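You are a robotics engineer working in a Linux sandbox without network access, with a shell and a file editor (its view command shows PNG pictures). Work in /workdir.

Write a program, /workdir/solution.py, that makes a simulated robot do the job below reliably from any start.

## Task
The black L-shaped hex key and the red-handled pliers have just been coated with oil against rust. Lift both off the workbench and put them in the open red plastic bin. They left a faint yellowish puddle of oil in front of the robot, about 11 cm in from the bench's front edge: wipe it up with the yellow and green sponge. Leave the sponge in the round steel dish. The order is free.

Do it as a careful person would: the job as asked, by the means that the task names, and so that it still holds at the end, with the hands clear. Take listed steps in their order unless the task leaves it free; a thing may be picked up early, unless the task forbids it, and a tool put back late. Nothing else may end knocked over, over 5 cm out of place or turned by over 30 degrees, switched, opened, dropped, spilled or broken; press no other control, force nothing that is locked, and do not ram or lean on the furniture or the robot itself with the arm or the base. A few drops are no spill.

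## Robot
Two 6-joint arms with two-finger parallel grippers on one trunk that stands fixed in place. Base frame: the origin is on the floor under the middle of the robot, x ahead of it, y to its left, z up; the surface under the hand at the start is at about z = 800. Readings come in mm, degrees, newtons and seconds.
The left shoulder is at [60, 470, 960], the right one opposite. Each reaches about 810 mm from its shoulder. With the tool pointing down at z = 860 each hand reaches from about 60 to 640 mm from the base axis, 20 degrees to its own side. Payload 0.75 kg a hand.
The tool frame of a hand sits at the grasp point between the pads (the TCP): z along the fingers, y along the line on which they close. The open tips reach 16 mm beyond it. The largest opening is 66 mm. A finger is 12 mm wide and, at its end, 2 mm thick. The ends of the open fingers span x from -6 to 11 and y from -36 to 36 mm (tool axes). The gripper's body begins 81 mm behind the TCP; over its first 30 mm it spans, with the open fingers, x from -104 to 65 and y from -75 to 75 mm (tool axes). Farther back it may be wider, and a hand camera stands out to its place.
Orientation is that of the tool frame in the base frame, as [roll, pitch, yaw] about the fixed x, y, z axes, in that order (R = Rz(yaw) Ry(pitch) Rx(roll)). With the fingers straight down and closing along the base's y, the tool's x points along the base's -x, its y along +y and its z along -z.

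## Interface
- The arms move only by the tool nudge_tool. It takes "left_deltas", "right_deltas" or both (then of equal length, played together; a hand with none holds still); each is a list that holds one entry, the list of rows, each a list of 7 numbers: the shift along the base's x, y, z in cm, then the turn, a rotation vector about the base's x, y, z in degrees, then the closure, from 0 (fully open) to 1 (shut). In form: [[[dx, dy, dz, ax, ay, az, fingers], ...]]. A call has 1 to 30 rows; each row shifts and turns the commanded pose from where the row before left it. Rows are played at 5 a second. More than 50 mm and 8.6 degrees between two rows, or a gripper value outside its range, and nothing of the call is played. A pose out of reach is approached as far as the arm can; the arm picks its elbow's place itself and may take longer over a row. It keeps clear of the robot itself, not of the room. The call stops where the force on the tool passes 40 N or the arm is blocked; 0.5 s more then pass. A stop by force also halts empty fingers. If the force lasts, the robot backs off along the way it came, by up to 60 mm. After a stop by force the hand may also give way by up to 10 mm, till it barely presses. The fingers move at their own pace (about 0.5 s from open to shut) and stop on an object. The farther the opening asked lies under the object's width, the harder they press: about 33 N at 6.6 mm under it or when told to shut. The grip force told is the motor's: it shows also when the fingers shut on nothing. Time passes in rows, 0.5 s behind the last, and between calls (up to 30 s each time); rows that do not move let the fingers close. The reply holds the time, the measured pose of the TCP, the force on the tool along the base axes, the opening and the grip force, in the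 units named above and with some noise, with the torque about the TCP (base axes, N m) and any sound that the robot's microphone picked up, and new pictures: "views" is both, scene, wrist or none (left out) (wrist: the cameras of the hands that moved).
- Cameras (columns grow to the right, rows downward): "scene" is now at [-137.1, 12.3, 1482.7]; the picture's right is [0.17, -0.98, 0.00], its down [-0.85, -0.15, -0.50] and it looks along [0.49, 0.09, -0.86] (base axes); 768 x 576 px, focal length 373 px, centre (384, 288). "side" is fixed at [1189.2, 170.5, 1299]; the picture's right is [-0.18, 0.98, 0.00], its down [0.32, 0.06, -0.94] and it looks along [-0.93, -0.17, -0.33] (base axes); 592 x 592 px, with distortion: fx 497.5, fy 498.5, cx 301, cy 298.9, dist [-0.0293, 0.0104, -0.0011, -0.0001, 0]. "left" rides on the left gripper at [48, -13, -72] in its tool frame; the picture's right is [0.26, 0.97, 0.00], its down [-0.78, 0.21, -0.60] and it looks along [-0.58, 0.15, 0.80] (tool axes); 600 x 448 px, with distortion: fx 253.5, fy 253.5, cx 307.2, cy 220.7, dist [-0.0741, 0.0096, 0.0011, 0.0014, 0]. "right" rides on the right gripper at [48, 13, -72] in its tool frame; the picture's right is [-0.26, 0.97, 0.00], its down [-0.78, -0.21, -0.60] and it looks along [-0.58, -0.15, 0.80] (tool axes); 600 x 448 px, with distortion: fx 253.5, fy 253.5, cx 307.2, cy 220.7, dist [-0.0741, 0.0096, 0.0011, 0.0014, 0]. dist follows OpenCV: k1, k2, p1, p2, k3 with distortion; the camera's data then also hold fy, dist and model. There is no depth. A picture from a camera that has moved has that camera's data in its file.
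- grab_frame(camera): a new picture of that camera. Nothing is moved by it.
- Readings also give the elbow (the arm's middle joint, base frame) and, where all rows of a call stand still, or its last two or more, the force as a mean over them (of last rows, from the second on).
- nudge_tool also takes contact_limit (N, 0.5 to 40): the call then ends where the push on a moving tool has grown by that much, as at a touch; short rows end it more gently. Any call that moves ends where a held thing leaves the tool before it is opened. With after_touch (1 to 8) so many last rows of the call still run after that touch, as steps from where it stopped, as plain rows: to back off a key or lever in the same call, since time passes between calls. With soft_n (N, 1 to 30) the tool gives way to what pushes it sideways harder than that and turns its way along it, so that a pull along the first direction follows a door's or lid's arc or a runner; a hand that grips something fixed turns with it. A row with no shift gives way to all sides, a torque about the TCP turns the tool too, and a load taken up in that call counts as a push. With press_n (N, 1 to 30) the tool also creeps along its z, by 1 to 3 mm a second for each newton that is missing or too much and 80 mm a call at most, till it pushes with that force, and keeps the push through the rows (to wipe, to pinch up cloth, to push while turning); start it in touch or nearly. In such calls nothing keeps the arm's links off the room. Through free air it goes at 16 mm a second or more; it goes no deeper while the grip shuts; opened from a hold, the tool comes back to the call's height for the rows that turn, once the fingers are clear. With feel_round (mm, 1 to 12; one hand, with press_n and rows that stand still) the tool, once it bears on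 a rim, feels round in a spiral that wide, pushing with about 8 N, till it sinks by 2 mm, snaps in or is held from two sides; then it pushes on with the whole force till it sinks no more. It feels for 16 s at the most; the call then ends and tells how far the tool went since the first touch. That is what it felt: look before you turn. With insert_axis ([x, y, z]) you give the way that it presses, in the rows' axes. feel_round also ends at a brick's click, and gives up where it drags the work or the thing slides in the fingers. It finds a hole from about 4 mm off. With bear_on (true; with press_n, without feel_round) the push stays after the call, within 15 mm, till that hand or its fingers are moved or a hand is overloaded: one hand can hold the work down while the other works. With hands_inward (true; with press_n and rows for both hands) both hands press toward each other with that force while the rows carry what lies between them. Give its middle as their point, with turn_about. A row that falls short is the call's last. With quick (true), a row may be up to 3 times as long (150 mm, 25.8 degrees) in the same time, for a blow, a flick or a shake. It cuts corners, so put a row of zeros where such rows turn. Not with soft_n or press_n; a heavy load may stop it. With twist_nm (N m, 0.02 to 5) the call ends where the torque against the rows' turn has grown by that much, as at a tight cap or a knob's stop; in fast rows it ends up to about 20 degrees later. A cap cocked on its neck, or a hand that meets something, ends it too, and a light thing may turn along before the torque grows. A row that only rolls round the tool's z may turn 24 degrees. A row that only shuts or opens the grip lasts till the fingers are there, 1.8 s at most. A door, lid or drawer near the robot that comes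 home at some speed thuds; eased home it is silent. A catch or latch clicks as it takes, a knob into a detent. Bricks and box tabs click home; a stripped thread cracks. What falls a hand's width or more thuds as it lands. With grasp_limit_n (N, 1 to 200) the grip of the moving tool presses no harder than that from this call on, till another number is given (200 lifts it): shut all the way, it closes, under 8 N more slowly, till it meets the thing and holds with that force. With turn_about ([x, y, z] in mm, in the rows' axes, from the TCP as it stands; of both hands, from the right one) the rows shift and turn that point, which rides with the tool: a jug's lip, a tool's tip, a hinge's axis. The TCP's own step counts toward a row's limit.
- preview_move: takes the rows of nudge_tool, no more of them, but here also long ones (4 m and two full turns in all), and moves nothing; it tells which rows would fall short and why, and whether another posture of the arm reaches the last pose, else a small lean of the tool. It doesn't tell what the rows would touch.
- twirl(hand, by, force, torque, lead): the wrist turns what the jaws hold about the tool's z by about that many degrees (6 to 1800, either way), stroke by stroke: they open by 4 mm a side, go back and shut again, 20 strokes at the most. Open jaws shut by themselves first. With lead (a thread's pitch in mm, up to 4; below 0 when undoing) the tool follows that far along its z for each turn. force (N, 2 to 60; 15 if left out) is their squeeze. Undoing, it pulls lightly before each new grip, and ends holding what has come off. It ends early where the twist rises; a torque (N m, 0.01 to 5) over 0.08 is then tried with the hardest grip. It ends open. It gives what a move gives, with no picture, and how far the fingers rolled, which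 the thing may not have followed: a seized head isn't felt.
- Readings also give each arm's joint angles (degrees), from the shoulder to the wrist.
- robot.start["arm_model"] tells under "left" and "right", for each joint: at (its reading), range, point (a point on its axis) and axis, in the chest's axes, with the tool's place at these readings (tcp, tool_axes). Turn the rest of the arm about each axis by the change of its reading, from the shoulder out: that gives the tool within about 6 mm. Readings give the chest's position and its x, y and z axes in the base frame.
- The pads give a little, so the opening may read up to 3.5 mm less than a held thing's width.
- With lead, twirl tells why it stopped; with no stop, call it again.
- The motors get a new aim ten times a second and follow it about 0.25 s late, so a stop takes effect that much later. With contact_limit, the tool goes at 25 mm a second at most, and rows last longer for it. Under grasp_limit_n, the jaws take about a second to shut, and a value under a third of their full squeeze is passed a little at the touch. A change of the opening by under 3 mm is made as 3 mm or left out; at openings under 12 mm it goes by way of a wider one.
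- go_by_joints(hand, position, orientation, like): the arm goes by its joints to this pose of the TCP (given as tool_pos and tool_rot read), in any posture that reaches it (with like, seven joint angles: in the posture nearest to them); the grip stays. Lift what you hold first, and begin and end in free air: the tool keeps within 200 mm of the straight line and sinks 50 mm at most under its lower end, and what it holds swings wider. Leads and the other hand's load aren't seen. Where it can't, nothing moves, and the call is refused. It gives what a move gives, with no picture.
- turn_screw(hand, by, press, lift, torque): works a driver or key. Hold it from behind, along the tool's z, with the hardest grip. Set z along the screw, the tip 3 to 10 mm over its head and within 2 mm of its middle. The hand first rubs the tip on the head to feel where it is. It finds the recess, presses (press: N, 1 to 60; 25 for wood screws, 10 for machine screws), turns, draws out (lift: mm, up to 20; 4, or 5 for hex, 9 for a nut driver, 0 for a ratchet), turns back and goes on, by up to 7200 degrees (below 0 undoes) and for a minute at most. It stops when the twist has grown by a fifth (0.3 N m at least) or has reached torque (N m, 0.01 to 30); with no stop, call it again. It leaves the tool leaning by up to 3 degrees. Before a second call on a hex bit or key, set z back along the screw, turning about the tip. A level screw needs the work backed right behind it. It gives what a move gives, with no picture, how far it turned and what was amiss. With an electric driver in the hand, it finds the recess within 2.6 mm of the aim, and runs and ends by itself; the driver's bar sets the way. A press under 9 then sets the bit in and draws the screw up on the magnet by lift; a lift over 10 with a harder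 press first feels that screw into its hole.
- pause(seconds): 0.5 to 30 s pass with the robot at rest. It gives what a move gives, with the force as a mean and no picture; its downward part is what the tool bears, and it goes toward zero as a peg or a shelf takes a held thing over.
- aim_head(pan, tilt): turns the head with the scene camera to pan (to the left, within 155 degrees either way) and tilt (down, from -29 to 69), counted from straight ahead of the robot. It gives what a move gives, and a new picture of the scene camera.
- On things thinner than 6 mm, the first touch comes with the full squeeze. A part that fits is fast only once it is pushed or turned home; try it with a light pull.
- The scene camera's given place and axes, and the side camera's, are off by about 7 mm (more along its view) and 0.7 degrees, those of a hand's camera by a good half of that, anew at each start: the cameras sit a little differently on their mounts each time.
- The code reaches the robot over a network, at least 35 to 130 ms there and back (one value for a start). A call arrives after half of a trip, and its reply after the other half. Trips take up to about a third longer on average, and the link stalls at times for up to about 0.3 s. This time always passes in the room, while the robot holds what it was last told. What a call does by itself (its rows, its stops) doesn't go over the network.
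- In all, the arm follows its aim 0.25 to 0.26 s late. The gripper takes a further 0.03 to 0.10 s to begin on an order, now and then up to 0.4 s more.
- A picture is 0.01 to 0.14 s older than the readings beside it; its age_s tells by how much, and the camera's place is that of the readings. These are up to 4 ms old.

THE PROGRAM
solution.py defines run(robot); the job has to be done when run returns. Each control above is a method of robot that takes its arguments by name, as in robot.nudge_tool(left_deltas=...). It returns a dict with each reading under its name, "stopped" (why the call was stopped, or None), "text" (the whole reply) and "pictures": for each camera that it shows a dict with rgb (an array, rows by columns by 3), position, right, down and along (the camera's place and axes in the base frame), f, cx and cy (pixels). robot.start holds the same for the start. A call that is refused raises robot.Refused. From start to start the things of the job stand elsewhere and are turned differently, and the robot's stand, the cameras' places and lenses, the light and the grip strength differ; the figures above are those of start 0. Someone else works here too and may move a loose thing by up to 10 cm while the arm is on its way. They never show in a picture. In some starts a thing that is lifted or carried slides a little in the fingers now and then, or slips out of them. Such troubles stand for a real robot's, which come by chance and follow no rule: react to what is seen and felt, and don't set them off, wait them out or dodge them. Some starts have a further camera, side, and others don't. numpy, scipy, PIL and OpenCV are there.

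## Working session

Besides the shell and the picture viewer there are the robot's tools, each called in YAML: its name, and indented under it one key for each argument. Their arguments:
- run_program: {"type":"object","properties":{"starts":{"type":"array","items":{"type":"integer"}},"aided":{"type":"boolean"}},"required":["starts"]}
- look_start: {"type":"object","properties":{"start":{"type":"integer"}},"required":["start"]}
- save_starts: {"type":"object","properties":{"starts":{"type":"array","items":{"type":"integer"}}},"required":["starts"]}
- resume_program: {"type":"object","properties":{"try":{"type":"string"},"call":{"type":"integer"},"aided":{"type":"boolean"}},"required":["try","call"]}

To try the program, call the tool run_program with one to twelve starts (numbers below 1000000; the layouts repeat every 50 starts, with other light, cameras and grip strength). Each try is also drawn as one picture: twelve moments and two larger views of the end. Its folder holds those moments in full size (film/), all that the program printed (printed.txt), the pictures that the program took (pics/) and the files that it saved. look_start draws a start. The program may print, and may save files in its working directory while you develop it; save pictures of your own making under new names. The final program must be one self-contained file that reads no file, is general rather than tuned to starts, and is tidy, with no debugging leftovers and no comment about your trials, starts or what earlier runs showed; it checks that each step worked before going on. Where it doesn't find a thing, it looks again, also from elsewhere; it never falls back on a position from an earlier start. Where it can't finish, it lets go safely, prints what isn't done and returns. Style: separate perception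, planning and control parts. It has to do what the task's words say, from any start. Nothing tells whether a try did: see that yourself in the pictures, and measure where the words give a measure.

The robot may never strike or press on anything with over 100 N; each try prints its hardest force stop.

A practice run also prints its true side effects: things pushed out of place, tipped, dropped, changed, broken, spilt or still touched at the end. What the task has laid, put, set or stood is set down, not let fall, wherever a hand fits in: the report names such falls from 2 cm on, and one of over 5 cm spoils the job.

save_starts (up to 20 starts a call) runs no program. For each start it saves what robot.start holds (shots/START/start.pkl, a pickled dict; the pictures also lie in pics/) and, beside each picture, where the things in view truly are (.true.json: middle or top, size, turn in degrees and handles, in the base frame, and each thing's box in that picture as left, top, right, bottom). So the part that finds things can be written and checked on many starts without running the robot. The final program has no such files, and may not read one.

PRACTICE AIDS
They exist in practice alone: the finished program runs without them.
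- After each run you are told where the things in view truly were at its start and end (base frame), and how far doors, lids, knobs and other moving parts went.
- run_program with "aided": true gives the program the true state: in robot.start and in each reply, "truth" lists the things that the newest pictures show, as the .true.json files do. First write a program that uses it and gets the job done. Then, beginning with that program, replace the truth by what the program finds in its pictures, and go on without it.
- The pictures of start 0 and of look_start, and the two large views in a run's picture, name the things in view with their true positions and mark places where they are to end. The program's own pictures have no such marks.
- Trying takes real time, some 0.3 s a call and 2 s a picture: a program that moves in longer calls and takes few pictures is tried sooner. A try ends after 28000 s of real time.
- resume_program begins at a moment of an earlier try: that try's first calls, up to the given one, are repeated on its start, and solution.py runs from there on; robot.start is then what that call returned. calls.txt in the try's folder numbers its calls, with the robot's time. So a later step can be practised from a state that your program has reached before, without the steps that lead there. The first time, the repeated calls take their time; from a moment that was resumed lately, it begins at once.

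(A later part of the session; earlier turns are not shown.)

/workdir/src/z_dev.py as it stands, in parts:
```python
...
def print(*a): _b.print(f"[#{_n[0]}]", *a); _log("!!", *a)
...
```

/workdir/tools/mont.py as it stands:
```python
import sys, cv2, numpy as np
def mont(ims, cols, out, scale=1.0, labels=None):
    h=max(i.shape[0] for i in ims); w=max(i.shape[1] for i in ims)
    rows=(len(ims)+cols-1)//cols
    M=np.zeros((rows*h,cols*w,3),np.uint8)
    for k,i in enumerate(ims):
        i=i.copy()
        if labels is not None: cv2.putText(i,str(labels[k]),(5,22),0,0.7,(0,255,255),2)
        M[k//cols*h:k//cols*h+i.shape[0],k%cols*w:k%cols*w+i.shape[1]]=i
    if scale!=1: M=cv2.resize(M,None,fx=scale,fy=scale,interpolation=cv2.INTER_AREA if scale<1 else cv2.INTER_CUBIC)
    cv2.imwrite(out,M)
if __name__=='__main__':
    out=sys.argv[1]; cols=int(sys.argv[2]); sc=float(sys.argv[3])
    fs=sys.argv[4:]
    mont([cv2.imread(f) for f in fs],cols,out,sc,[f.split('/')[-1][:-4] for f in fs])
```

```bash
cd /workdir; for s in 2 3 10 12 24 25; do echo == $s; grep -h "edge\|puddle\|oil left\|WIPE\|TAKE\|!!" runs/018_start$s/log.txt | cut -c1-200; done; ls runs/018_start24
```

```text
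== 2
  edge 230.0
TAKE left hex key at (28, 0) turn 180 lean 16 roll 8 open 38 cost 9.3 [509.8  45.8 804. ] [180.9  -7.7 -16.1]
TAKE right pliers at (-27, 0) turn 0 lean -8 roll 0 open 66 cost 18.7 [427.2 -86.4 800.7] [86.6  8.  -0.5]
!! Looking again: the pliers slipped out of the fingers.
TAKE left pliers at (-27, 0) turn 180 lean -24 roll 0 open 66 cost 18.0 [405.8 -85.  802. ] [275.1 -23.9  -2.1]
!! Looking again: the pliers lies elsewhere.
TAKE right pliers at (10, 0) turn 0 lean -16 roll 0 open 66 cost 28.9 [475.3 -59.8 801.4] [84.3 15.9 -1.6]
!! Looking again: the pliers slid in the fingers.
TAKE left pliers at (-27, 0) turn 180 lean 8 roll 0 open 66 cost 13.1 [299.7  13.1 800.7] [270.   8.   0.]
!! Looking again: something on the bench has moved.
TAKE left pliers at (-27, 0) turn 180 lean 8 roll 0 open 66 cost 13.6 [295.8   0.8 800.7] [269.2   8.   -0.1]
!! Looking again: the left arm was stopped: stopped in row 2 (left hand): the force on the tool passed its limit at 42 N (the readings are from after the stop); the commanded pose is now the measured 
  puddle [ 406.6 -139.5] area 8168 strength 0.082
TAKE right sponge at (0, 0) turn 0 lean 0 roll 0 open 66 cost 0.2 [ 378.4 -258.   809. ] [35.9  0.   0. ]
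!! Looking again: the sponge slid in the fingers.
TAKE right sponge at (0, 0) turn 0 lean 0 roll 0 open 66 cost 0.2 [ 380.8 -258.9  809. ] [0.1 0.  0. ]
!! Looking again: something on the bench has moved.
TAKE right sponge at (0, 0) turn 0 lean -8 roll 0 open 54 cost 1.6 [ 382.5 -252.3  820. ] [355.8  -0.6  -8. ]
WIPE right cost 1.4 [ 329.  -189.4  820. ] [330.   -4.   -6.9] [[[329.0, -189.0], [411.0, -48.0]], [[353.0, -203.0], [434.0, -62.0]], [[376.0, -217.0], [458.0, -75.0]], [[400.0, -230.0], [481.0, -89.0
  oil left 0 mm2; film max 0.007 mean 0.001 of 0.082
!! Done.
== 3
  edge 272.0
TAKE right hex key at (58, 0) turn 180 lean -24 roll 0 open 38 cost 18.9 [563.  -52.1 802. ] [390.7  12.3 -20.6]
TAKE right pliers at (-27, 0) turn 0 lean -8 roll 0 open 66 cost 22.8 [ 455.6 -131.2  800.7] [-0.4 -0.1 -8. ]
  puddle [ 390.2 -117.5] area 6344 strength 0.120
TAKE right sponge at (0, 0) turn 180 lean 16 roll 0 open 66 cost 4.5 [ 408.2 -347.4  809. ] [282.8  15.6   3.5]
WIPE right cost 3.2 [480.  -90.6 809. ] [315.   11.3  11.3] [[[480.0, -91.0], [365.0, -206.0]], [[426.0, -91.0], [338.0, -179.0]], [[371.0, -92.0], [316.0, -147.0]]]
!! Looking again: the sponge slid in the fingers.
TAKE right sponge at (0, 0) turn 180 lean 16 roll 0 open 66 cost 4.5 [ 478.9 -118.5  809. ] [285.   15.5   4.1]
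!! Looking again: something on the bench has moved.
TAKE right sponge at (0, 0) turn 180 lean 16 roll 0 open 66 cost 4.6 [ 458.6 -135.6  809. ] [276.3  15.9   1.7]
WIPE right cost 3.2 [480.  -90.6 809. ] [315.   11.3  11.3] [[[480.0, -91.0], [365.0, -206.0]], [[426.0, -91.0], [338.0, -179.0]], [[371.0, -92.0], [316.0, -147.0]]]
!! Looking again: the sponge slid in the fingers.
TAKE right sponge at (0, 0) turn 180 lean 16 roll 0 open 66 cost 4.5 [ 480.4 -118.5  809. ] [285.2  15.4   4.2]
WIPE right cost 3.2 [480.  -90.6 809. ] [315.   11.3  11.3] [[[480.0, -91.0], [365.0, -206.0]], [[426.0, -91.0], [338.0, -179.0]], [[371.0, -92.0], [316.0, -147.0]]]
!! Looking again: the sponge slid in the fingers.
TAKE right sponge at (0, 0) turn 180 lean 16 roll 0 open 66 cost 4.5 [ 482.9 -118.   809. ] [284.9  15.5   4.1]
!! Looking again: something on the bench has moved.
!! Looking again: the sponge can't be found.
!! Looking again: the sponge can't be found.
!! Looking again: the sponge can't be found.
!! Looking again: the sponge can't be found.
!! Not done: the oil wiped up, the sponge in the dish.
== 10
  edge 224.0
TAKE left hex key at (42, 0) turn 180 lean -16 roll 0 open 38 cost 8.6 [544.7  88.3 801.4] [335.5  -6.6 -14.6]
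!! Looking again: the hex key lies elsewhere.
TAKE left hex key at (58, 0) turn 0 lean -16 roll 0 open 38 cost 8.2 [541.2  89.8 801.4] [335.   -6.8 -14.5]
TAKE right pliers at (-27, 0) turn 180 lean 0 roll 0 open 66 cost 19.1 [398.7 -72.3 800. ] [375.9   0.    0. ]
TAKE left pliers at (-27, 0) turn 180 lean -16 roll 0 open 66 cost 15.1 [333.3 -43.1 801.4] [300.2 -13.8  -8. ]
  puddle [463.  -74.3] area 5268 strength 0.098
TAKE right sponge at (0, 0) turn 180 lean -16 roll 0 open 66 cost 3.8 [ 320.5 -193.9  809. ] [333.3  -7.2 -14.3]
WIPE right cost 2.5 [491.9 -46.4 809. ] [345.   -4.1 -15.5] [[[492.0, -46.0], [478.0, -98.0]], [[471.0, -33.0], [451.0, -107.0]], [[446.0, -34.0], [426.0, -108.0]]]
!! Looking again: the sponge slid in the fingers.
TAKE right sponge at (0, 0) turn 180 lean -16 roll 0 open 66 cost 3.8 [440.4 -40.7 809. ] [ 30.    8.  -13.9]
WIPE right cost 2.5 [491.9 -46.4 809. ] [345.   -4.1 -15.5] [[[492.0, -46.0], [478.0, -98.0]], [[471.0, -33.0], [451.0, -107.0]], [[446.0, -34.0], [426.0, -108.0]]]
  oil left 0 mm2; film max 0.011 mean -0.000 of 0.098
!! Done.
== 12
  edge 204.0
TAKE left hex key at (42, 0) turn 180 lean -16 roll 0 open 38 cost 4.7 [496.   84.  801.4] [334.5  -6.9 -14.4]
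TAKE right pliers at (-27, 0) turn 180 lean 0 roll 0 open 66 cost 20.2 [406.1 -82.1 800. ] [367.4   0.    0. ]
!! Looking again: the pliers slipped out of the fingers.
TAKE right pliers at (-27, 0) turn 180 lean 0 roll 0 open 66 cost 20.3 [422.3 -90.8 800. ] [364.9   0.    0. ]
TAKE left pliers at (-27, 0) turn 180 lean -16 roll 0 open 66 cost 17.4 [318.9 -58.8 801.4] [315.  -11.3 -11.3]
  puddle [469.5 -93.8] area 6228 strength 0.075
TAKE right sponge at (0, 0) turn 180 lean -8 roll 0 open 66 cost 2.0 [ 335.5 -207.2  809. ] [365.2   0.7  -8. ]
!! Looking again: the fingers missed the sponge.
TAKE right sponge at (0, 0) turn 180 lean -8 roll 0 open 66 cost 2.0 [ 332.2 -203.6  809. ] [364.9   0.7  -8. ]
!! Looking again: something on the bench has moved.
TAKE right sponge at (0, 0) turn 180 lean -8 roll 0 open 54 cost 3.1 [ 337.5 -207.2  820. ] [364.8   0.7  -8. ]
WIPE right cost 2.9 [452.8 -17.4 820. ] [390.    4.   -6.9] [[[453.0, -17.0], [518.0, -130.0]], [[428.0, -23.0], [493.0, -136.0]], [[407.0, -35.0], [464.0, -135.0]]]
  oil left 916 mm2; film max 0.070 mean 0.008 of 0.075
TAKE right sponge at (0, 0) turn 0 lean -8 roll 0 open 54 cost 13.9 [ 480.3 -255.3  834. ] [107.8   7.6   2.4]
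WIPE right cost 13.7 [ 450.2 -124.6  820. ] [75.   7.7 -2.1] [[[450.0, -125.0], [412.0, -114.0]], [[547.0, -135.0], [416.0, -100.0]]]
!! Looking again: something on the bench has moved.
  oil left 0 mm2; film max 0.007 mean -0.002 of 0.075
!! Done.
== 24
  edge 276.0
TAKE left hex key at (58, 0) turn 0 lean 8 roll -24 open 38 cost 18.8 [575.8  66.7 808.4] [ 46.8 -22.3 -12. ]
!! Looking again: the fingers missed the hex key.
TAKE left hex key at (58, 0) turn 0 lean 8 roll -24 open 38 cost 18.9 [577.9  67.9 808.4] [ 46.7 -22.3 -12. ]
!! Looking again: something on the bench has moved.
TAKE left hex key at (58, 0) turn 0 lean 0 roll -24 open 38 cost 19.6 [584.7  58.9 807.7] [ 40.5 -18.3 -15.6]
!! Looking again: the fingers missed the hex key.
TAKE left hex key at (58, 0) turn 0 lean 0 roll -24 open 38 cost 19.8 [586.8  59.3 807.7] [ 40.7 -18.2 -15.7]
!! Looking again: the fingers missed the hex key.
TAKE left hex key at (58, 0) turn 0 lean -8 roll -24 open 38 cost 25.6 [590.4  54.7 808.4] [ 40.5 -13.  -21.7]
!! Looking again: something on the bench has moved.
TAKE right hex key at (28, 0) turn 0 lean -40 roll 0 open 38 cost 29.8 [573.   26.7 803.2] [ 37.2  24.2 -31.9]
TAKE left hex key at (42, 0) turn 180 lean -8 roll 0 open 38 cost 5.9 [319.8 -55.9 800.7] [269.9  -8.    0. ]
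TAKE right pliers at (-27, 0) turn 180 lean -8 roll 0 open 66 cost 21.9 [ 492.6 -127.8  800.7] [366.4   0.9  -8. ]
TAKE left pliers at (-27, 0) turn 180 lean -24 roll 0 open 66 cost 15.4 [346.7 -86.  802. ] [285.1 -23.2  -6.2]
  puddle [ 552.5 -141.1] area 5304 strength 0.087
TAKE right sponge at (0, 0) turn 0 lean -16 roll 0 open 66 cost 2.2 [ 346.8 -329.4  809. ] [ 20.2   5.5 -15. ]
WIPE right cost 0.9 [ 596.4 -213.   809. ] [ 45.   11.3 -11.3] [[[596.0, -213.0], [484.0, -101.0]], [[612.0, -198.0], [499.0, -85.0]], [[616.0, -171.0], [515.0, -70.0]]]
!! Looking again: the sponge slid in the fingers.
TAKE right sponge at (0, 0) turn 0 lean -16 roll 0 open 66 cost 2.2 [ 540.6 -160.   809. ] [ 15.    4.1 -15.5]
WIPE right cost 0.9 [ 596.4 -213.   809. ] [ 45.   11.3 -11.3] [[[596.0, -213.0], [484.0, -101.0]], [[612.0, -198.0], [499.0, -85.0]], [[616.0, -171.0], [515.0, -70.0]]]
!! Looking again: the sponge slid in the fingers.
TAKE right sponge at (0, 0) turn 0 lean -16 roll 0 open 66 cost 2.2 [ 540.9 -159.4  809. ] [ 15.2   4.2 -15.4]
WIPE right cost 0.9 [ 596.4 -213.   809. ] [ 45.   11.3 -11.3] [[[596.0, -213.0], [484.0, -101.0]], [[612.0, -198.0], [499.0, -85.0]], [[616.0, -171.0], [515.0, -70.0]]]
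!! Looking again: the sponge slid in the fingers.
TAKE right sponge at (0, 0) turn 0 lean -16 roll 0 open 66 cost 2.2 [ 539.6 -160.8  809. ] [ 14.6   4.  -15.5]
WIPE right cost 0.9 [ 596.4 -213.   809. ] [ 45.   11.3 -11.3] [[[596.0, -213.0], [484.0, -101.0]], [[612.0, -198.0], [499.0, -85.0]], [[616.0, -171.0], [515.0, -70.0]]]
!! Looking again: the sponge slid in the fingers.
TAKE right sponge at (0, 0) turn 0 lean -16 roll 0 open 66 cost 2.2 [ 540.5 -158.8  809. ] [ 15.3   4.2 -15.4]
!! Looking again: something on the bench has moved.
TAKE right sponge at (0, 0) turn 0 lean -16 roll 0 open 66 cost 2.7 [ 547.9 -171.3  809. ] [ 16.8   4.6 -15.3]
!! Looking again: the sponge slid in the fingers.
TAKE right sponge at (0, 0) turn 0 lean -16 roll 0 open 66 cost 2.2 [ 542.3 -159.9  809. ] [ 14.9   4.1 -15.5]
!! Looking again: something on the bench has moved.
TAKE right sponge at (0, 0) turn 0 lean -16 roll 0 open 54 cost 0.8 [ 536.9 -150.4  820. ] [374.1   3.9 -15.5]
!! Not done: the oil wiped up.
== 25
  edge 318.0
TAKE left hex key at (42, 0) turn 0 lean -8 roll 16 open 38 cost 12.5 [544.5  65.  805.9] [276.6  -6.1 -16.8]
!! Looking again: something on the bench has moved.
TAKE left hex key at (28, 0) turn 0 lean -16 roll 8 open 38 cost 10.7 [542.9  79.  804. ] [276.6 -15.   -9.8]
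TAKE right pliers at (-27, 0) turn 0 lean -24 roll 0 open 66 cost 21.0 [497.4 -70.4 802. ] [  0.   0. -24.]
TAKE left pliers at (-27, 0) turn 180 lean -24 roll 0 open 66 cost 14.6 [382.7  34.3 802. ] [269.8 -24.    0.1]
!! Looking again: the pliers slipped out of the fingers.
TAKE left pliers at (-27, 0) turn 180 lean -24 roll 0 open 66 cost 14.6 [372.7  17.5 802. ] [275.5 -23.9  -2.3]
  puddle [434.9 -54.4] area 6848 strength 0.093
TAKE right sponge at (0, 0) turn 180 lean -8 roll 0 open 66 cost 1.3 [ 405.5 -287.   809. ] [330.   -4.   -6.9]
WIPE right cost 0.6 [425.5  11.1 809. ] [390.    4.   -6.9] [[[426.0, 11.0], [502.0, -122.0]], [[389.0, 17.0], [478.0, -136.0]], [[364.0, 2.0], [453.0, -151.0]]]
!! Looking again: the sponge slid in the fingers.
TAKE right sponge at (0, 0) turn 180 lean -8 roll 0 open 66 cost 1.4 [399.7 -38.6 809. ] [75.2  7.7 -2. ]
!! Looking again: the sponge lies elsewhere.
TAKE right sponge at (0, 0) turn 180 lean -16 roll 0 open 66 cost 1.4 [394.8 -25.9 809. ] [74.4 15.4 -4.3]
!! Looking again: the sponge lies elsewhere.
TAKE right sponge at (0, 0) turn 180 lean -16 roll 0 open 66 cost 1.4 [396.    0.8 809. ] [73.7 15.4 -4.5]
!! Looking again: something on the bench has moved.
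TAKE right sponge at (0, 0) turn 180 lean -16 roll 0 open 66 cost 1.4 [351.6   7.3 809. ] [72.5 15.3 -4.8]
WIPE right cost 0.1 [402.6  22.  809. ] [405.   11.3 -11.3] [[[403.0, 22.0], [526.0, -101.0]], [[381.0, 0.0], [504.0, -123.0]], [[359.0, -22.0], [482.0, -145.0]]]
!! Looking again: the sponge slid in the fingers.
TAKE right sponge at (0, 0) turn 180 lean -16 roll 0 open 66 cost 1.4 [400.7 -19.6 809. ] [74.9 15.4 -4.2]
!! Looking again: something on the bench has moved.
TAKE right sponge at (0, 0) turn 180 lean -16 roll 0 open 66 cost 1.4 [381.  -18.2 809. ] [82.8 15.9 -2. ]
WIPE right cost 0.1 [402.6  22.  809. ] [405.   11.3 -11.3] [[[403.0, 22.0], [526.0, -101.0]], [[381.0, 0.0], [504.0, -123.0]], [[359.0, -22.0], [482.0, -145.0]]]
!! Looking again: the sponge slid in the fingers.
TAKE right sponge at (0, 0) turn 180 lean -16 roll 0 open 66 cost 1.4 [400.2   0.9 809. ] [75.  15.5 -4.1]
!! Looking again: something on the bench has moved.
TAKE right sponge at (0, 0) turn 180 lean -16 roll 0 open 66 cost 1.4 [382.4   6.4 809. ] [79.1 15.7 -3. ]
WIPE right cost 0.1 [402.6  22.  809. ] [405.   11.3 -11.3] [[[403.0, 22.0], [526.0, -101.0]], [[381.0, 0.0], [504.0, -123.0]], [[359.0, -22.0], [482.0, -145.0]]]
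!! Looking again: the sponge slid in the fingers.
TAKE right sponge at (0, 0) turn 180 lean -8 roll 0 open 66 cost 1.1 [400. -19. 809.] [75.   7.7 -2.1]
!! Not done: the oil wiped up.
calls.txt
film
film.png
ground.png
held139.png
held202.png
held261.png
held316.png
held374.png
held399.png
held448.png
held472.png
held523.png
held547.png
held597.png
held621.png
held674.png
held727.png
log.txt
oil1.png
pics
printed.txt
solution.py
```

View /workdir/runs/018_start24/film.png

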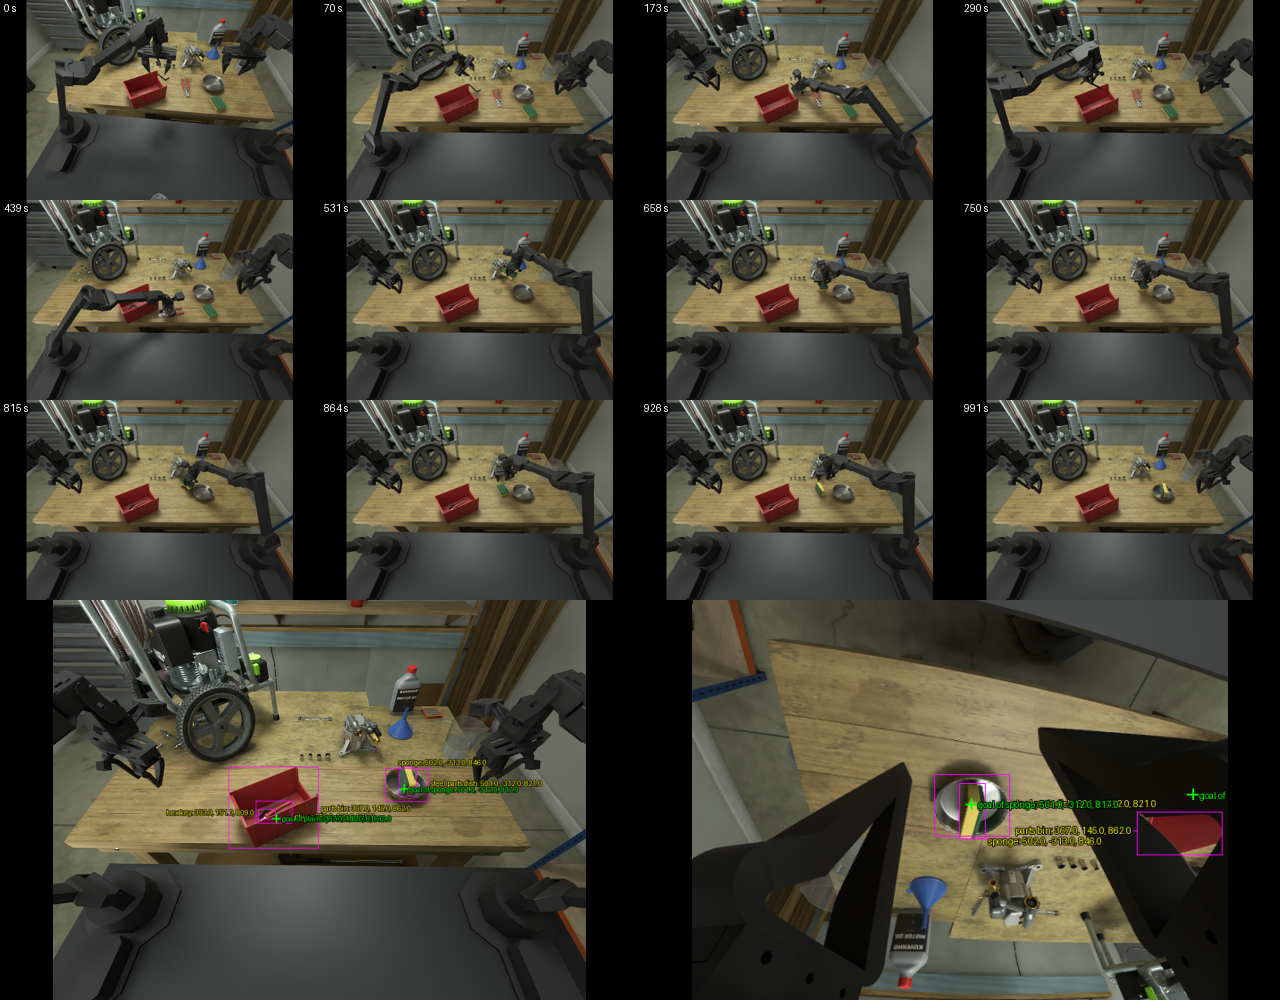

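```bash
cd /workdir; cat src/z_sponge.py; for r in 009_start1 009_start2 009_start3 009_start4 010_start2 010_start3 010_start10 010_start12 010_start24 010_start25; do echo == $r; awk '/TAKE right sponge|TAKE left sponge/{f=1} f' runs/$r/log.txt | grep -o "^TAKE.*sponge.*open [0-9]*\|^!!.*\|^WIPE\|^PUT\|press_n\| w [0-9.]* " | tr -d '\n' | python3 -c "
import sys,re
s=sys.stdin.read()
out=[];last=None
for t in re.split(r'( w [0-9.]+ )',s):
    if not t: continue
    if t.startswith(' w'):
        v=round(float(t[3:]))
        if v!=last: out.append(str(v))
        last=v
    else: out.append(t[:60])
print(' '.join(out))"; done
```

```text
def run(robot):
    link = Link(robot); h = Hand(link, RIGHT)
    h.shift = np.array([12.9, 9.9, -0.7]); h.twist = turned(np.array([4.2, 2.1, -1.8]) * DEG)
    def show(tag):
        r = link.reply
        _b.print(tag, _fp(h.pose), "w", r["right_width"], "g", r["right_gripper_force"], "F", r["right_ft_force"], (r["stopped"] or "")[:60])
    h.opening = 22
    for _ in range(2):
        h._play(np.zeros((5, 6))); show("shut")
    h.follow([at_level(h.pose, 890)], 10); show("lift")
    c = np.array([402.5, -143.7]); d = np.array([1, 1]) / 2 ** .5
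    P = lambda xy, z: np.r_[xy, z, 135 * DEG, 0, 0]
    def peek(k):
        h.follow([at_level(h.pose, 900), P((478, -100), 875)], 25); h.follow([P((478, -100), 850)], 10)
        cv2.imwrite(f"w{k}.png", robot.grab_frame(camera="right")["pictures"]["right"]["rgb"][..., ::-1])
        cv2.imwrite(f"h{k}.png", robot.grab_frame(camera="scene")["pictures"]["scene"]["rgb"][..., ::-1])
    peek(0)
    for k, n in enumerate((1, 1, 2, 4, 8), 1):
        h.follow([P(c + 70 * d, 850)], 25)
        for z in (830, 815, 806):
            h.follow([P(c + 70 * d, z)], 8)
        rows = []
        for i in range(n):
            rows += [np.r_[(-1) ** i * -d * 1.4, 0, 0, 0, 0]] * 10
        h._play(np.array(rows)); show(f"rub {k}")
        peek(k)
== 009_start1
TAKE right sponge at (0, 0) turn 0 lean -8 roll 0 open 66 66 25 WIPE press_n 26 press_n press_n press_n 25 press_n press_n 26 press_n 25 press_n press_n PUT 26 25 64 65 66 !! Done.
== 009_start2
TAKE right sponge at (0, 0) turn 0 lean -8 roll 0 open 66 66 25 24 WIPE press_n 22 press_n 21 !! Looking again: the sponge slipped out of the fingers. 22 TAKE right sponge at (0, 0) turn 0 lean -8 roll 0 open 66 66 !! Looking again: the sponge isn't where it seemed to be. !! Looking again: the sponge can't be found. TAKE right sponge at (0, 0) turn 0 lean -8 roll 0 open 66 !! Looking again: the sponge isn't where it seemed to be. !! Looking again: the sponge can't be found. !! Not done: the oil wiped up, the sponge in the dish.
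== 009_start3
TAKE right sponge at (0, 0) turn 180 lean -8 roll 0 open 66 66 24 WIPE 25 press_n press_n press_n press_n press_n press_n 24 PUT 25 24 25 65 66 TAKE right sponge at (0, 0) turn 180 lean -16 roll 0 open 66 !! Looking again: something on the bench has moved. !! Looking again: the dish can't be found. !! Looking again: the dish can't be found. !! Looking again: the dish can't be found. !! Not done: the pliers in the bin, the oil wiped up, the sp
== 009_start4
TAKE right sponge at (0, 0) turn 180 lean 0 roll 0 open 66 66 24 WIPE press_n press_n press_n press_n press_n press_n press_n press_n press_n PUT 66 !! Done.
== 010_start2
TAKE right sponge at (0, 0) turn 0 lean 0 roll 0 open 66 66 25 24 23 !! Looking again: the sponge slid in the fingers.PUT 66 TAKE right sponge at (0, 0) turn 0 lean 0 roll 0 open 66 !! Looking again: something on the bench has moved.TAKE righ 54 15 27 !! Looking again: the sponge slid in the fingers.PUT 15 54 TAKE right sponge at (0, 0) turn 0 lean -8 roll 0 open 54 66 54 14 WIPE press_n 12 press_n press_n press_n press_n press_n press_n press_n press_n PUT 54 !! Done.
== 010_start3
TAKE right sponge at (0, 0) turn 180 lean -8 roll 0 open 66 66 21 WIPE press_n 22 press_n 24 press_n press_n 23 press_n 24 !! Looking again: the wiping was stopped: stopped in row 1 ( 23 press_n 17 press_n 24 press_n 23 press_n !! Looking again: the wiping was stopped: stopped in row 5 ( press_n press_n press_n press_n !! Looking again: the wiping was stopped: stopped in row 4 ( 22 !! Looking again: the sponge slid in the fingers.PUT 23 65 TAKE right sponge at (0, 0) turn 180 lean -16 roll 0 open 66 66 !! Looking again: something on the bench has moved.TAKE righ 54 12 WIPE press_n press_n press_n press_n press_n 11 press_n press_n press_n press_n PUT 54 !! Done.
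== 010_start10
TAKE right sponge at (0, 0) turn 0 lean -8 roll 0 open 66 66 24 23 WIPE 22 23 !! Looking again: the sponge slid in the fingers.PUT 66 TAKE right sponge at (0, 0) turn 0 lean -8 roll 0 open 66 !! Looking again: something on the bench has moved.TAKE righ 54 12 WIPE press_n press_n press_n press_n 11 press_n press_n press_n press_n press_n PUT 12 53 TAKE right sponge at (0, 0) turn 180 lean -16 roll 0 open 54 66 53 12 WIPE press_n press_n press_n press_n press_n press_n 11 PUT 12 54 TAKE right sponge at (0, 0) turn 0 lean -8 roll 0 open 54 66 54 12 WIPE press_n press_n press_n press_n press_n press_n PUT 54 !! Done.
== 010_start12
TAKE right sponge at (0, 0) turn 180 lean -8 roll 0 open 66 66 23 22 24 !! Looking again: the sponge slid in the fingers.PUT 22 66 TAKE right sponge at (0, 0) turn 180 lean -8 roll 0 open 66 !! Looking again: something on the bench has moved.TAKE righ 21 20 WIPE press_n 22 !! Looking again: the sponge slid in the fingers.PUT 66 TAKE right sponge at (0, 0) turn 180 lean -8 roll 0 open 66 !! Looking again: something on the bench has moved.TAKE righ 54 11 WIPE press_n 12 press_n press_n 11 press_n press_n press_n press_n press_n press_n PUT 54 !! Done.
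== 010_start24
TAKE right sponge at (0, 0) turn 0 lean -16 roll 0 open 66 66 25 WIPE press_n press_n press_n press_n press_n press_n press_n press_n press_n press_n press_n PUT 66 !! Not done: the hex key in the bin.
== 010_start25
TAKE right sponge at (0, 0) turn 0 lean -8 roll 0 open 66 66 24 23 WIPE press_n press_n press_n press_n press_n press_n press_n press_n !! Looking again: the sponge slid in the fingers.PUT 66 TAKE right sponge at (0, 0) turn 0 lean -8 roll 0 open 66 !! Looking again: something on the bench has moved.TAKE righ 54 13 WIPE press_n press_n press_n press_n press_n press_n press_n press_n press_n PUT 54 !! Done.
```

```bash
cd /workdir; for r in 018_start2 018_start3 018_start10 018_start12 018_start24 018_start25; do echo == $r; awk '/TAKE right sponge|TAKE left sponge/{f=1} f' runs/$r/log.txt | grep -o "^TAKE.*sponge.*open [0-9]*\|^!!.*\|^WIPE\|^PUT\|press_n\| w [0-9.]* " | tr -d '\n' | python3 -c "
import sys,re
s=sys.stdin.read()
out=[];last=None
for t in re.split(r'( w [0-9.]+ )',s):
    if not t: continue
    if t.startswith(' w'):
        v=round(float(t[3:]))
        if v!=last: out.append(str(v))
        last=v
    else: out.append(t[:70].replace('TAKE right sponge at (0, 0)','\n  TAKE'))
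print(' '.join(out))"; done
```

```text
== 018_start2

  TAKE turn 0 lean 0 roll 0 open 66 66 57 66 45 42 34 30 !! Looking again: the sponge slid in the fingers.PUT 66 
  TAKE turn 0 lean 0 roll 0 open 66 !! Looking again: something on the bench has moved.TAKE right sponge a 54 46 54 26 WIPE press_n 25 press_n press_n press_n press_n press_n press_n press_n 24 press_n 21 22 press_n press_n 21 press_n press_n press_n press_n 22 PUT 60 !! Done.
== 018_start3

  TAKE turn 180 lean 16 roll 0 open 66 66 56 66 53 49 WIPE press_n 40 !! Looking again: the sponge slid in the fingers.PUT 66 
  TAKE turn 180 lean 16 roll 0 open 66 !! Looking again: something on the bench has moved.TAKE right sponge a 58 66 47 44 42 WIPE 39 40 39 press_n 24 25 !! Looking again: the sponge slid in the fingers.PUT 66 12 66 14 66 14 66 
  TAKE turn 180 lean 16 roll 0 open 66 58 66 46 42 38 WIPE press_n 27 !! Looking again: the sponge slid in the fingers.PUT 28 66 14 66 14 66 14 66 
  TAKE turn 180 lean 16 roll 0 open 66 !! Looking again: something on the bench has moved. !! Looking again: the sponge can't be found. !! Looking again: the sponge can't be found. !! Looking again: the sponge can't be found. !! Looking again: the sponge can't be found. !! Not done: the oil wiped up, the sponge in the dish.
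== 018_start10

  TAKE turn 180 lean -16 roll 0 open 66 66 58 66 52 49 WIPE press_n press_n 42 press_n 40 !! Looking again: the sponge slid in the fingers.PUT 66 
  TAKE turn 180 lean -16 roll 0 open 66 58 66 49 48 WIPE 49 press_n press_n 45 press_n 43 press_n 40 press_n 39 press_n press_n press_n press_n 38 39 PUT 66 !! Done.
== 018_start12

  TAKE turn 180 lean -8 roll 0 open 66 66 58 66 25 65 66 !! Looking again: the fingers missed the sponge.TAKE right sponge at ( !! Looking again: something on the bench has moved.TAKE right sponge a 54 46 54 24 WIPE press_n press_n press_n press_n press_n press_n press_n press_n press_n PUT 60 
  TAKE turn 0 lean -8 roll 0 open 54 66 54 46 54 25 WIPE press_n press_n press_n press_n press_n press_n PUT !! Looking again: something on the bench has moved.PUT 60 !! Done.
== 018_start24

  TAKE turn 0 lean -16 roll 0 open 66 66 59 66 53 50 WIPE press_n 51 press_n 39 !! Looking again: the sponge slid in the fingers.PUT 38 39 66 
  TAKE turn 0 lean -16 roll 0 open 66 58 66 52 50 WIPE press_n press_n 36 !! Looking again: the sponge slid in the fingers.PUT 66 
  TAKE turn 0 lean -16 roll 0 open 66 58 66 53 50 WIPE press_n press_n 38 !! Looking again: the sponge slid in the fingers.PUT 39 65 66 65 66 65 
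  TAKE turn 0 lean -16 roll 0 open 66 66 58 66 53 51 50 WIPE press_n 51 press_n 36 !! Looking again: the sponge slid in the fingers.PUT 66 
  TAKE turn 0 lean -16 roll 0 open 66 !! Looking again: something on the bench has moved.TAKE right sponge a 58 66 50 48 45 36 !! Looking again: the sponge slid in the fingers.PUT 66 
  TAKE turn 0 lean -16 roll 0 open 66 !! Looking again: something on the bench has moved.TAKE right sponge a 54 46 54 25 PUT 60 !! Not done: the oil wiped up.
== 018_start25

  TAKE turn 180 lean -8 roll 0 open 66 66 58 66 51 WIPE press_n 42 press_n 36 !! Looking again: the sponge slid in the fingers.PUT 66 
  TAKE turn 180 lean -8 roll 0 open 66 !! Looking again: the sponge lies elsewhere.TAKE right sponge at (0, 0 !! Looking again: the sponge lies elsewhere.TAKE right sponge at (0, 0 !! Looking again: something on the bench has moved.TAKE right sponge a 58 66 50 WIPE press_n press_n 37 38 !! Looking again: the sponge slid in the fingers.PUT 66 
  TAKE turn 180 lean -16 roll 0 open 66 !! Looking again: something on the bench has moved.TAKE right sponge a 58 66 53 50 WIPE 51 press_n 41 !! Looking again: the sponge slid in the fingers.PUT 42 41 42 66 
  TAKE turn 180 lean -16 roll 0 open 66 !! Looking again: something on the bench has moved.TAKE right sponge a 58 66 51 47 WIPE press_n press_n 39 !! Looking again: the sponge slid in the fingers.PUT 66 
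  TAKE turn 180 lean -8 roll 0 open 66 58 66 51 48 PUT 66 !! Not done: the oil wiped up.
```

```bash
cd /workdir; ls runs/018_start2/held* runs/018_start3/held* runs/018_start25/held*; ls runs/018_start2/pics | tail -40 | tr '\n' ' '; python3 tools/mont.py view/m.png 4 0.55 runs/018_start24/held374.png runs/018_start24/held399.png runs/018_start24/held448.png runs/018_start24/held472.png runs/018_start24/held523.png runs/018_start24/held547.png runs/018_start24/held621.png runs/018_start24/held674.png $(ls runs/018_start3/held*.png | tail -6) $(ls runs/018_start2/held*.png | tail -3 | head -2)
```

```text
runs/018_start2/held040.png
runs/018_start2/held140.png
runs/018_start2/held155.png
runs/018_start2/held210.png
runs/018_start2/held235.png
runs/018_start2/held289.png
runs/018_start2/held336.png
runs/018_start2/held371.png
runs/018_start25/held036.png
runs/018_start25/held093.png
runs/018_start25/held179.png
runs/018_start25/held233.png
runs/018_start25/held254.png
runs/018_start25/held311.png
runs/018_start25/held332.png
runs/018_start25/held381.png
runs/018_start25/held402.png
runs/018_start25/held455.png
runs/018_start25/held478.png
runs/018_start25/held529.png
runs/018_start3/held034.png
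runs/018_start3/held093.png
runs/018_start3/held146.png
runs/018_start3/held175.png
runs/018_start3/held233.png
runs/018_start3/held264.png
runs/018_start3/held362.png
runs/018_start3/held393.png
323_scene.json 323_scene.png 328_right.json 328_right.png 333_right.json 333_right.png 339_scene.json 339_scene.png 341_scene.json 341_scene.png 342_right.json 342_right.png 344_right.json 344_right.png 348_right.json 348_right.png 366_scene.json 366_scene.png 367_right.json 367_right.png 371_scene.json 371_scene.png 404_scene.json 404_scene.png 405_right.json 405_right.png 411_scene.json 411_scene.png 415_right.json 415_right.png 420_right.json 420_right.png 423_right.json 423_right.png 426_scene.json 426_scene.png 427_scene.json 427_scene.png 428_scene.json 428_scene.png 
```

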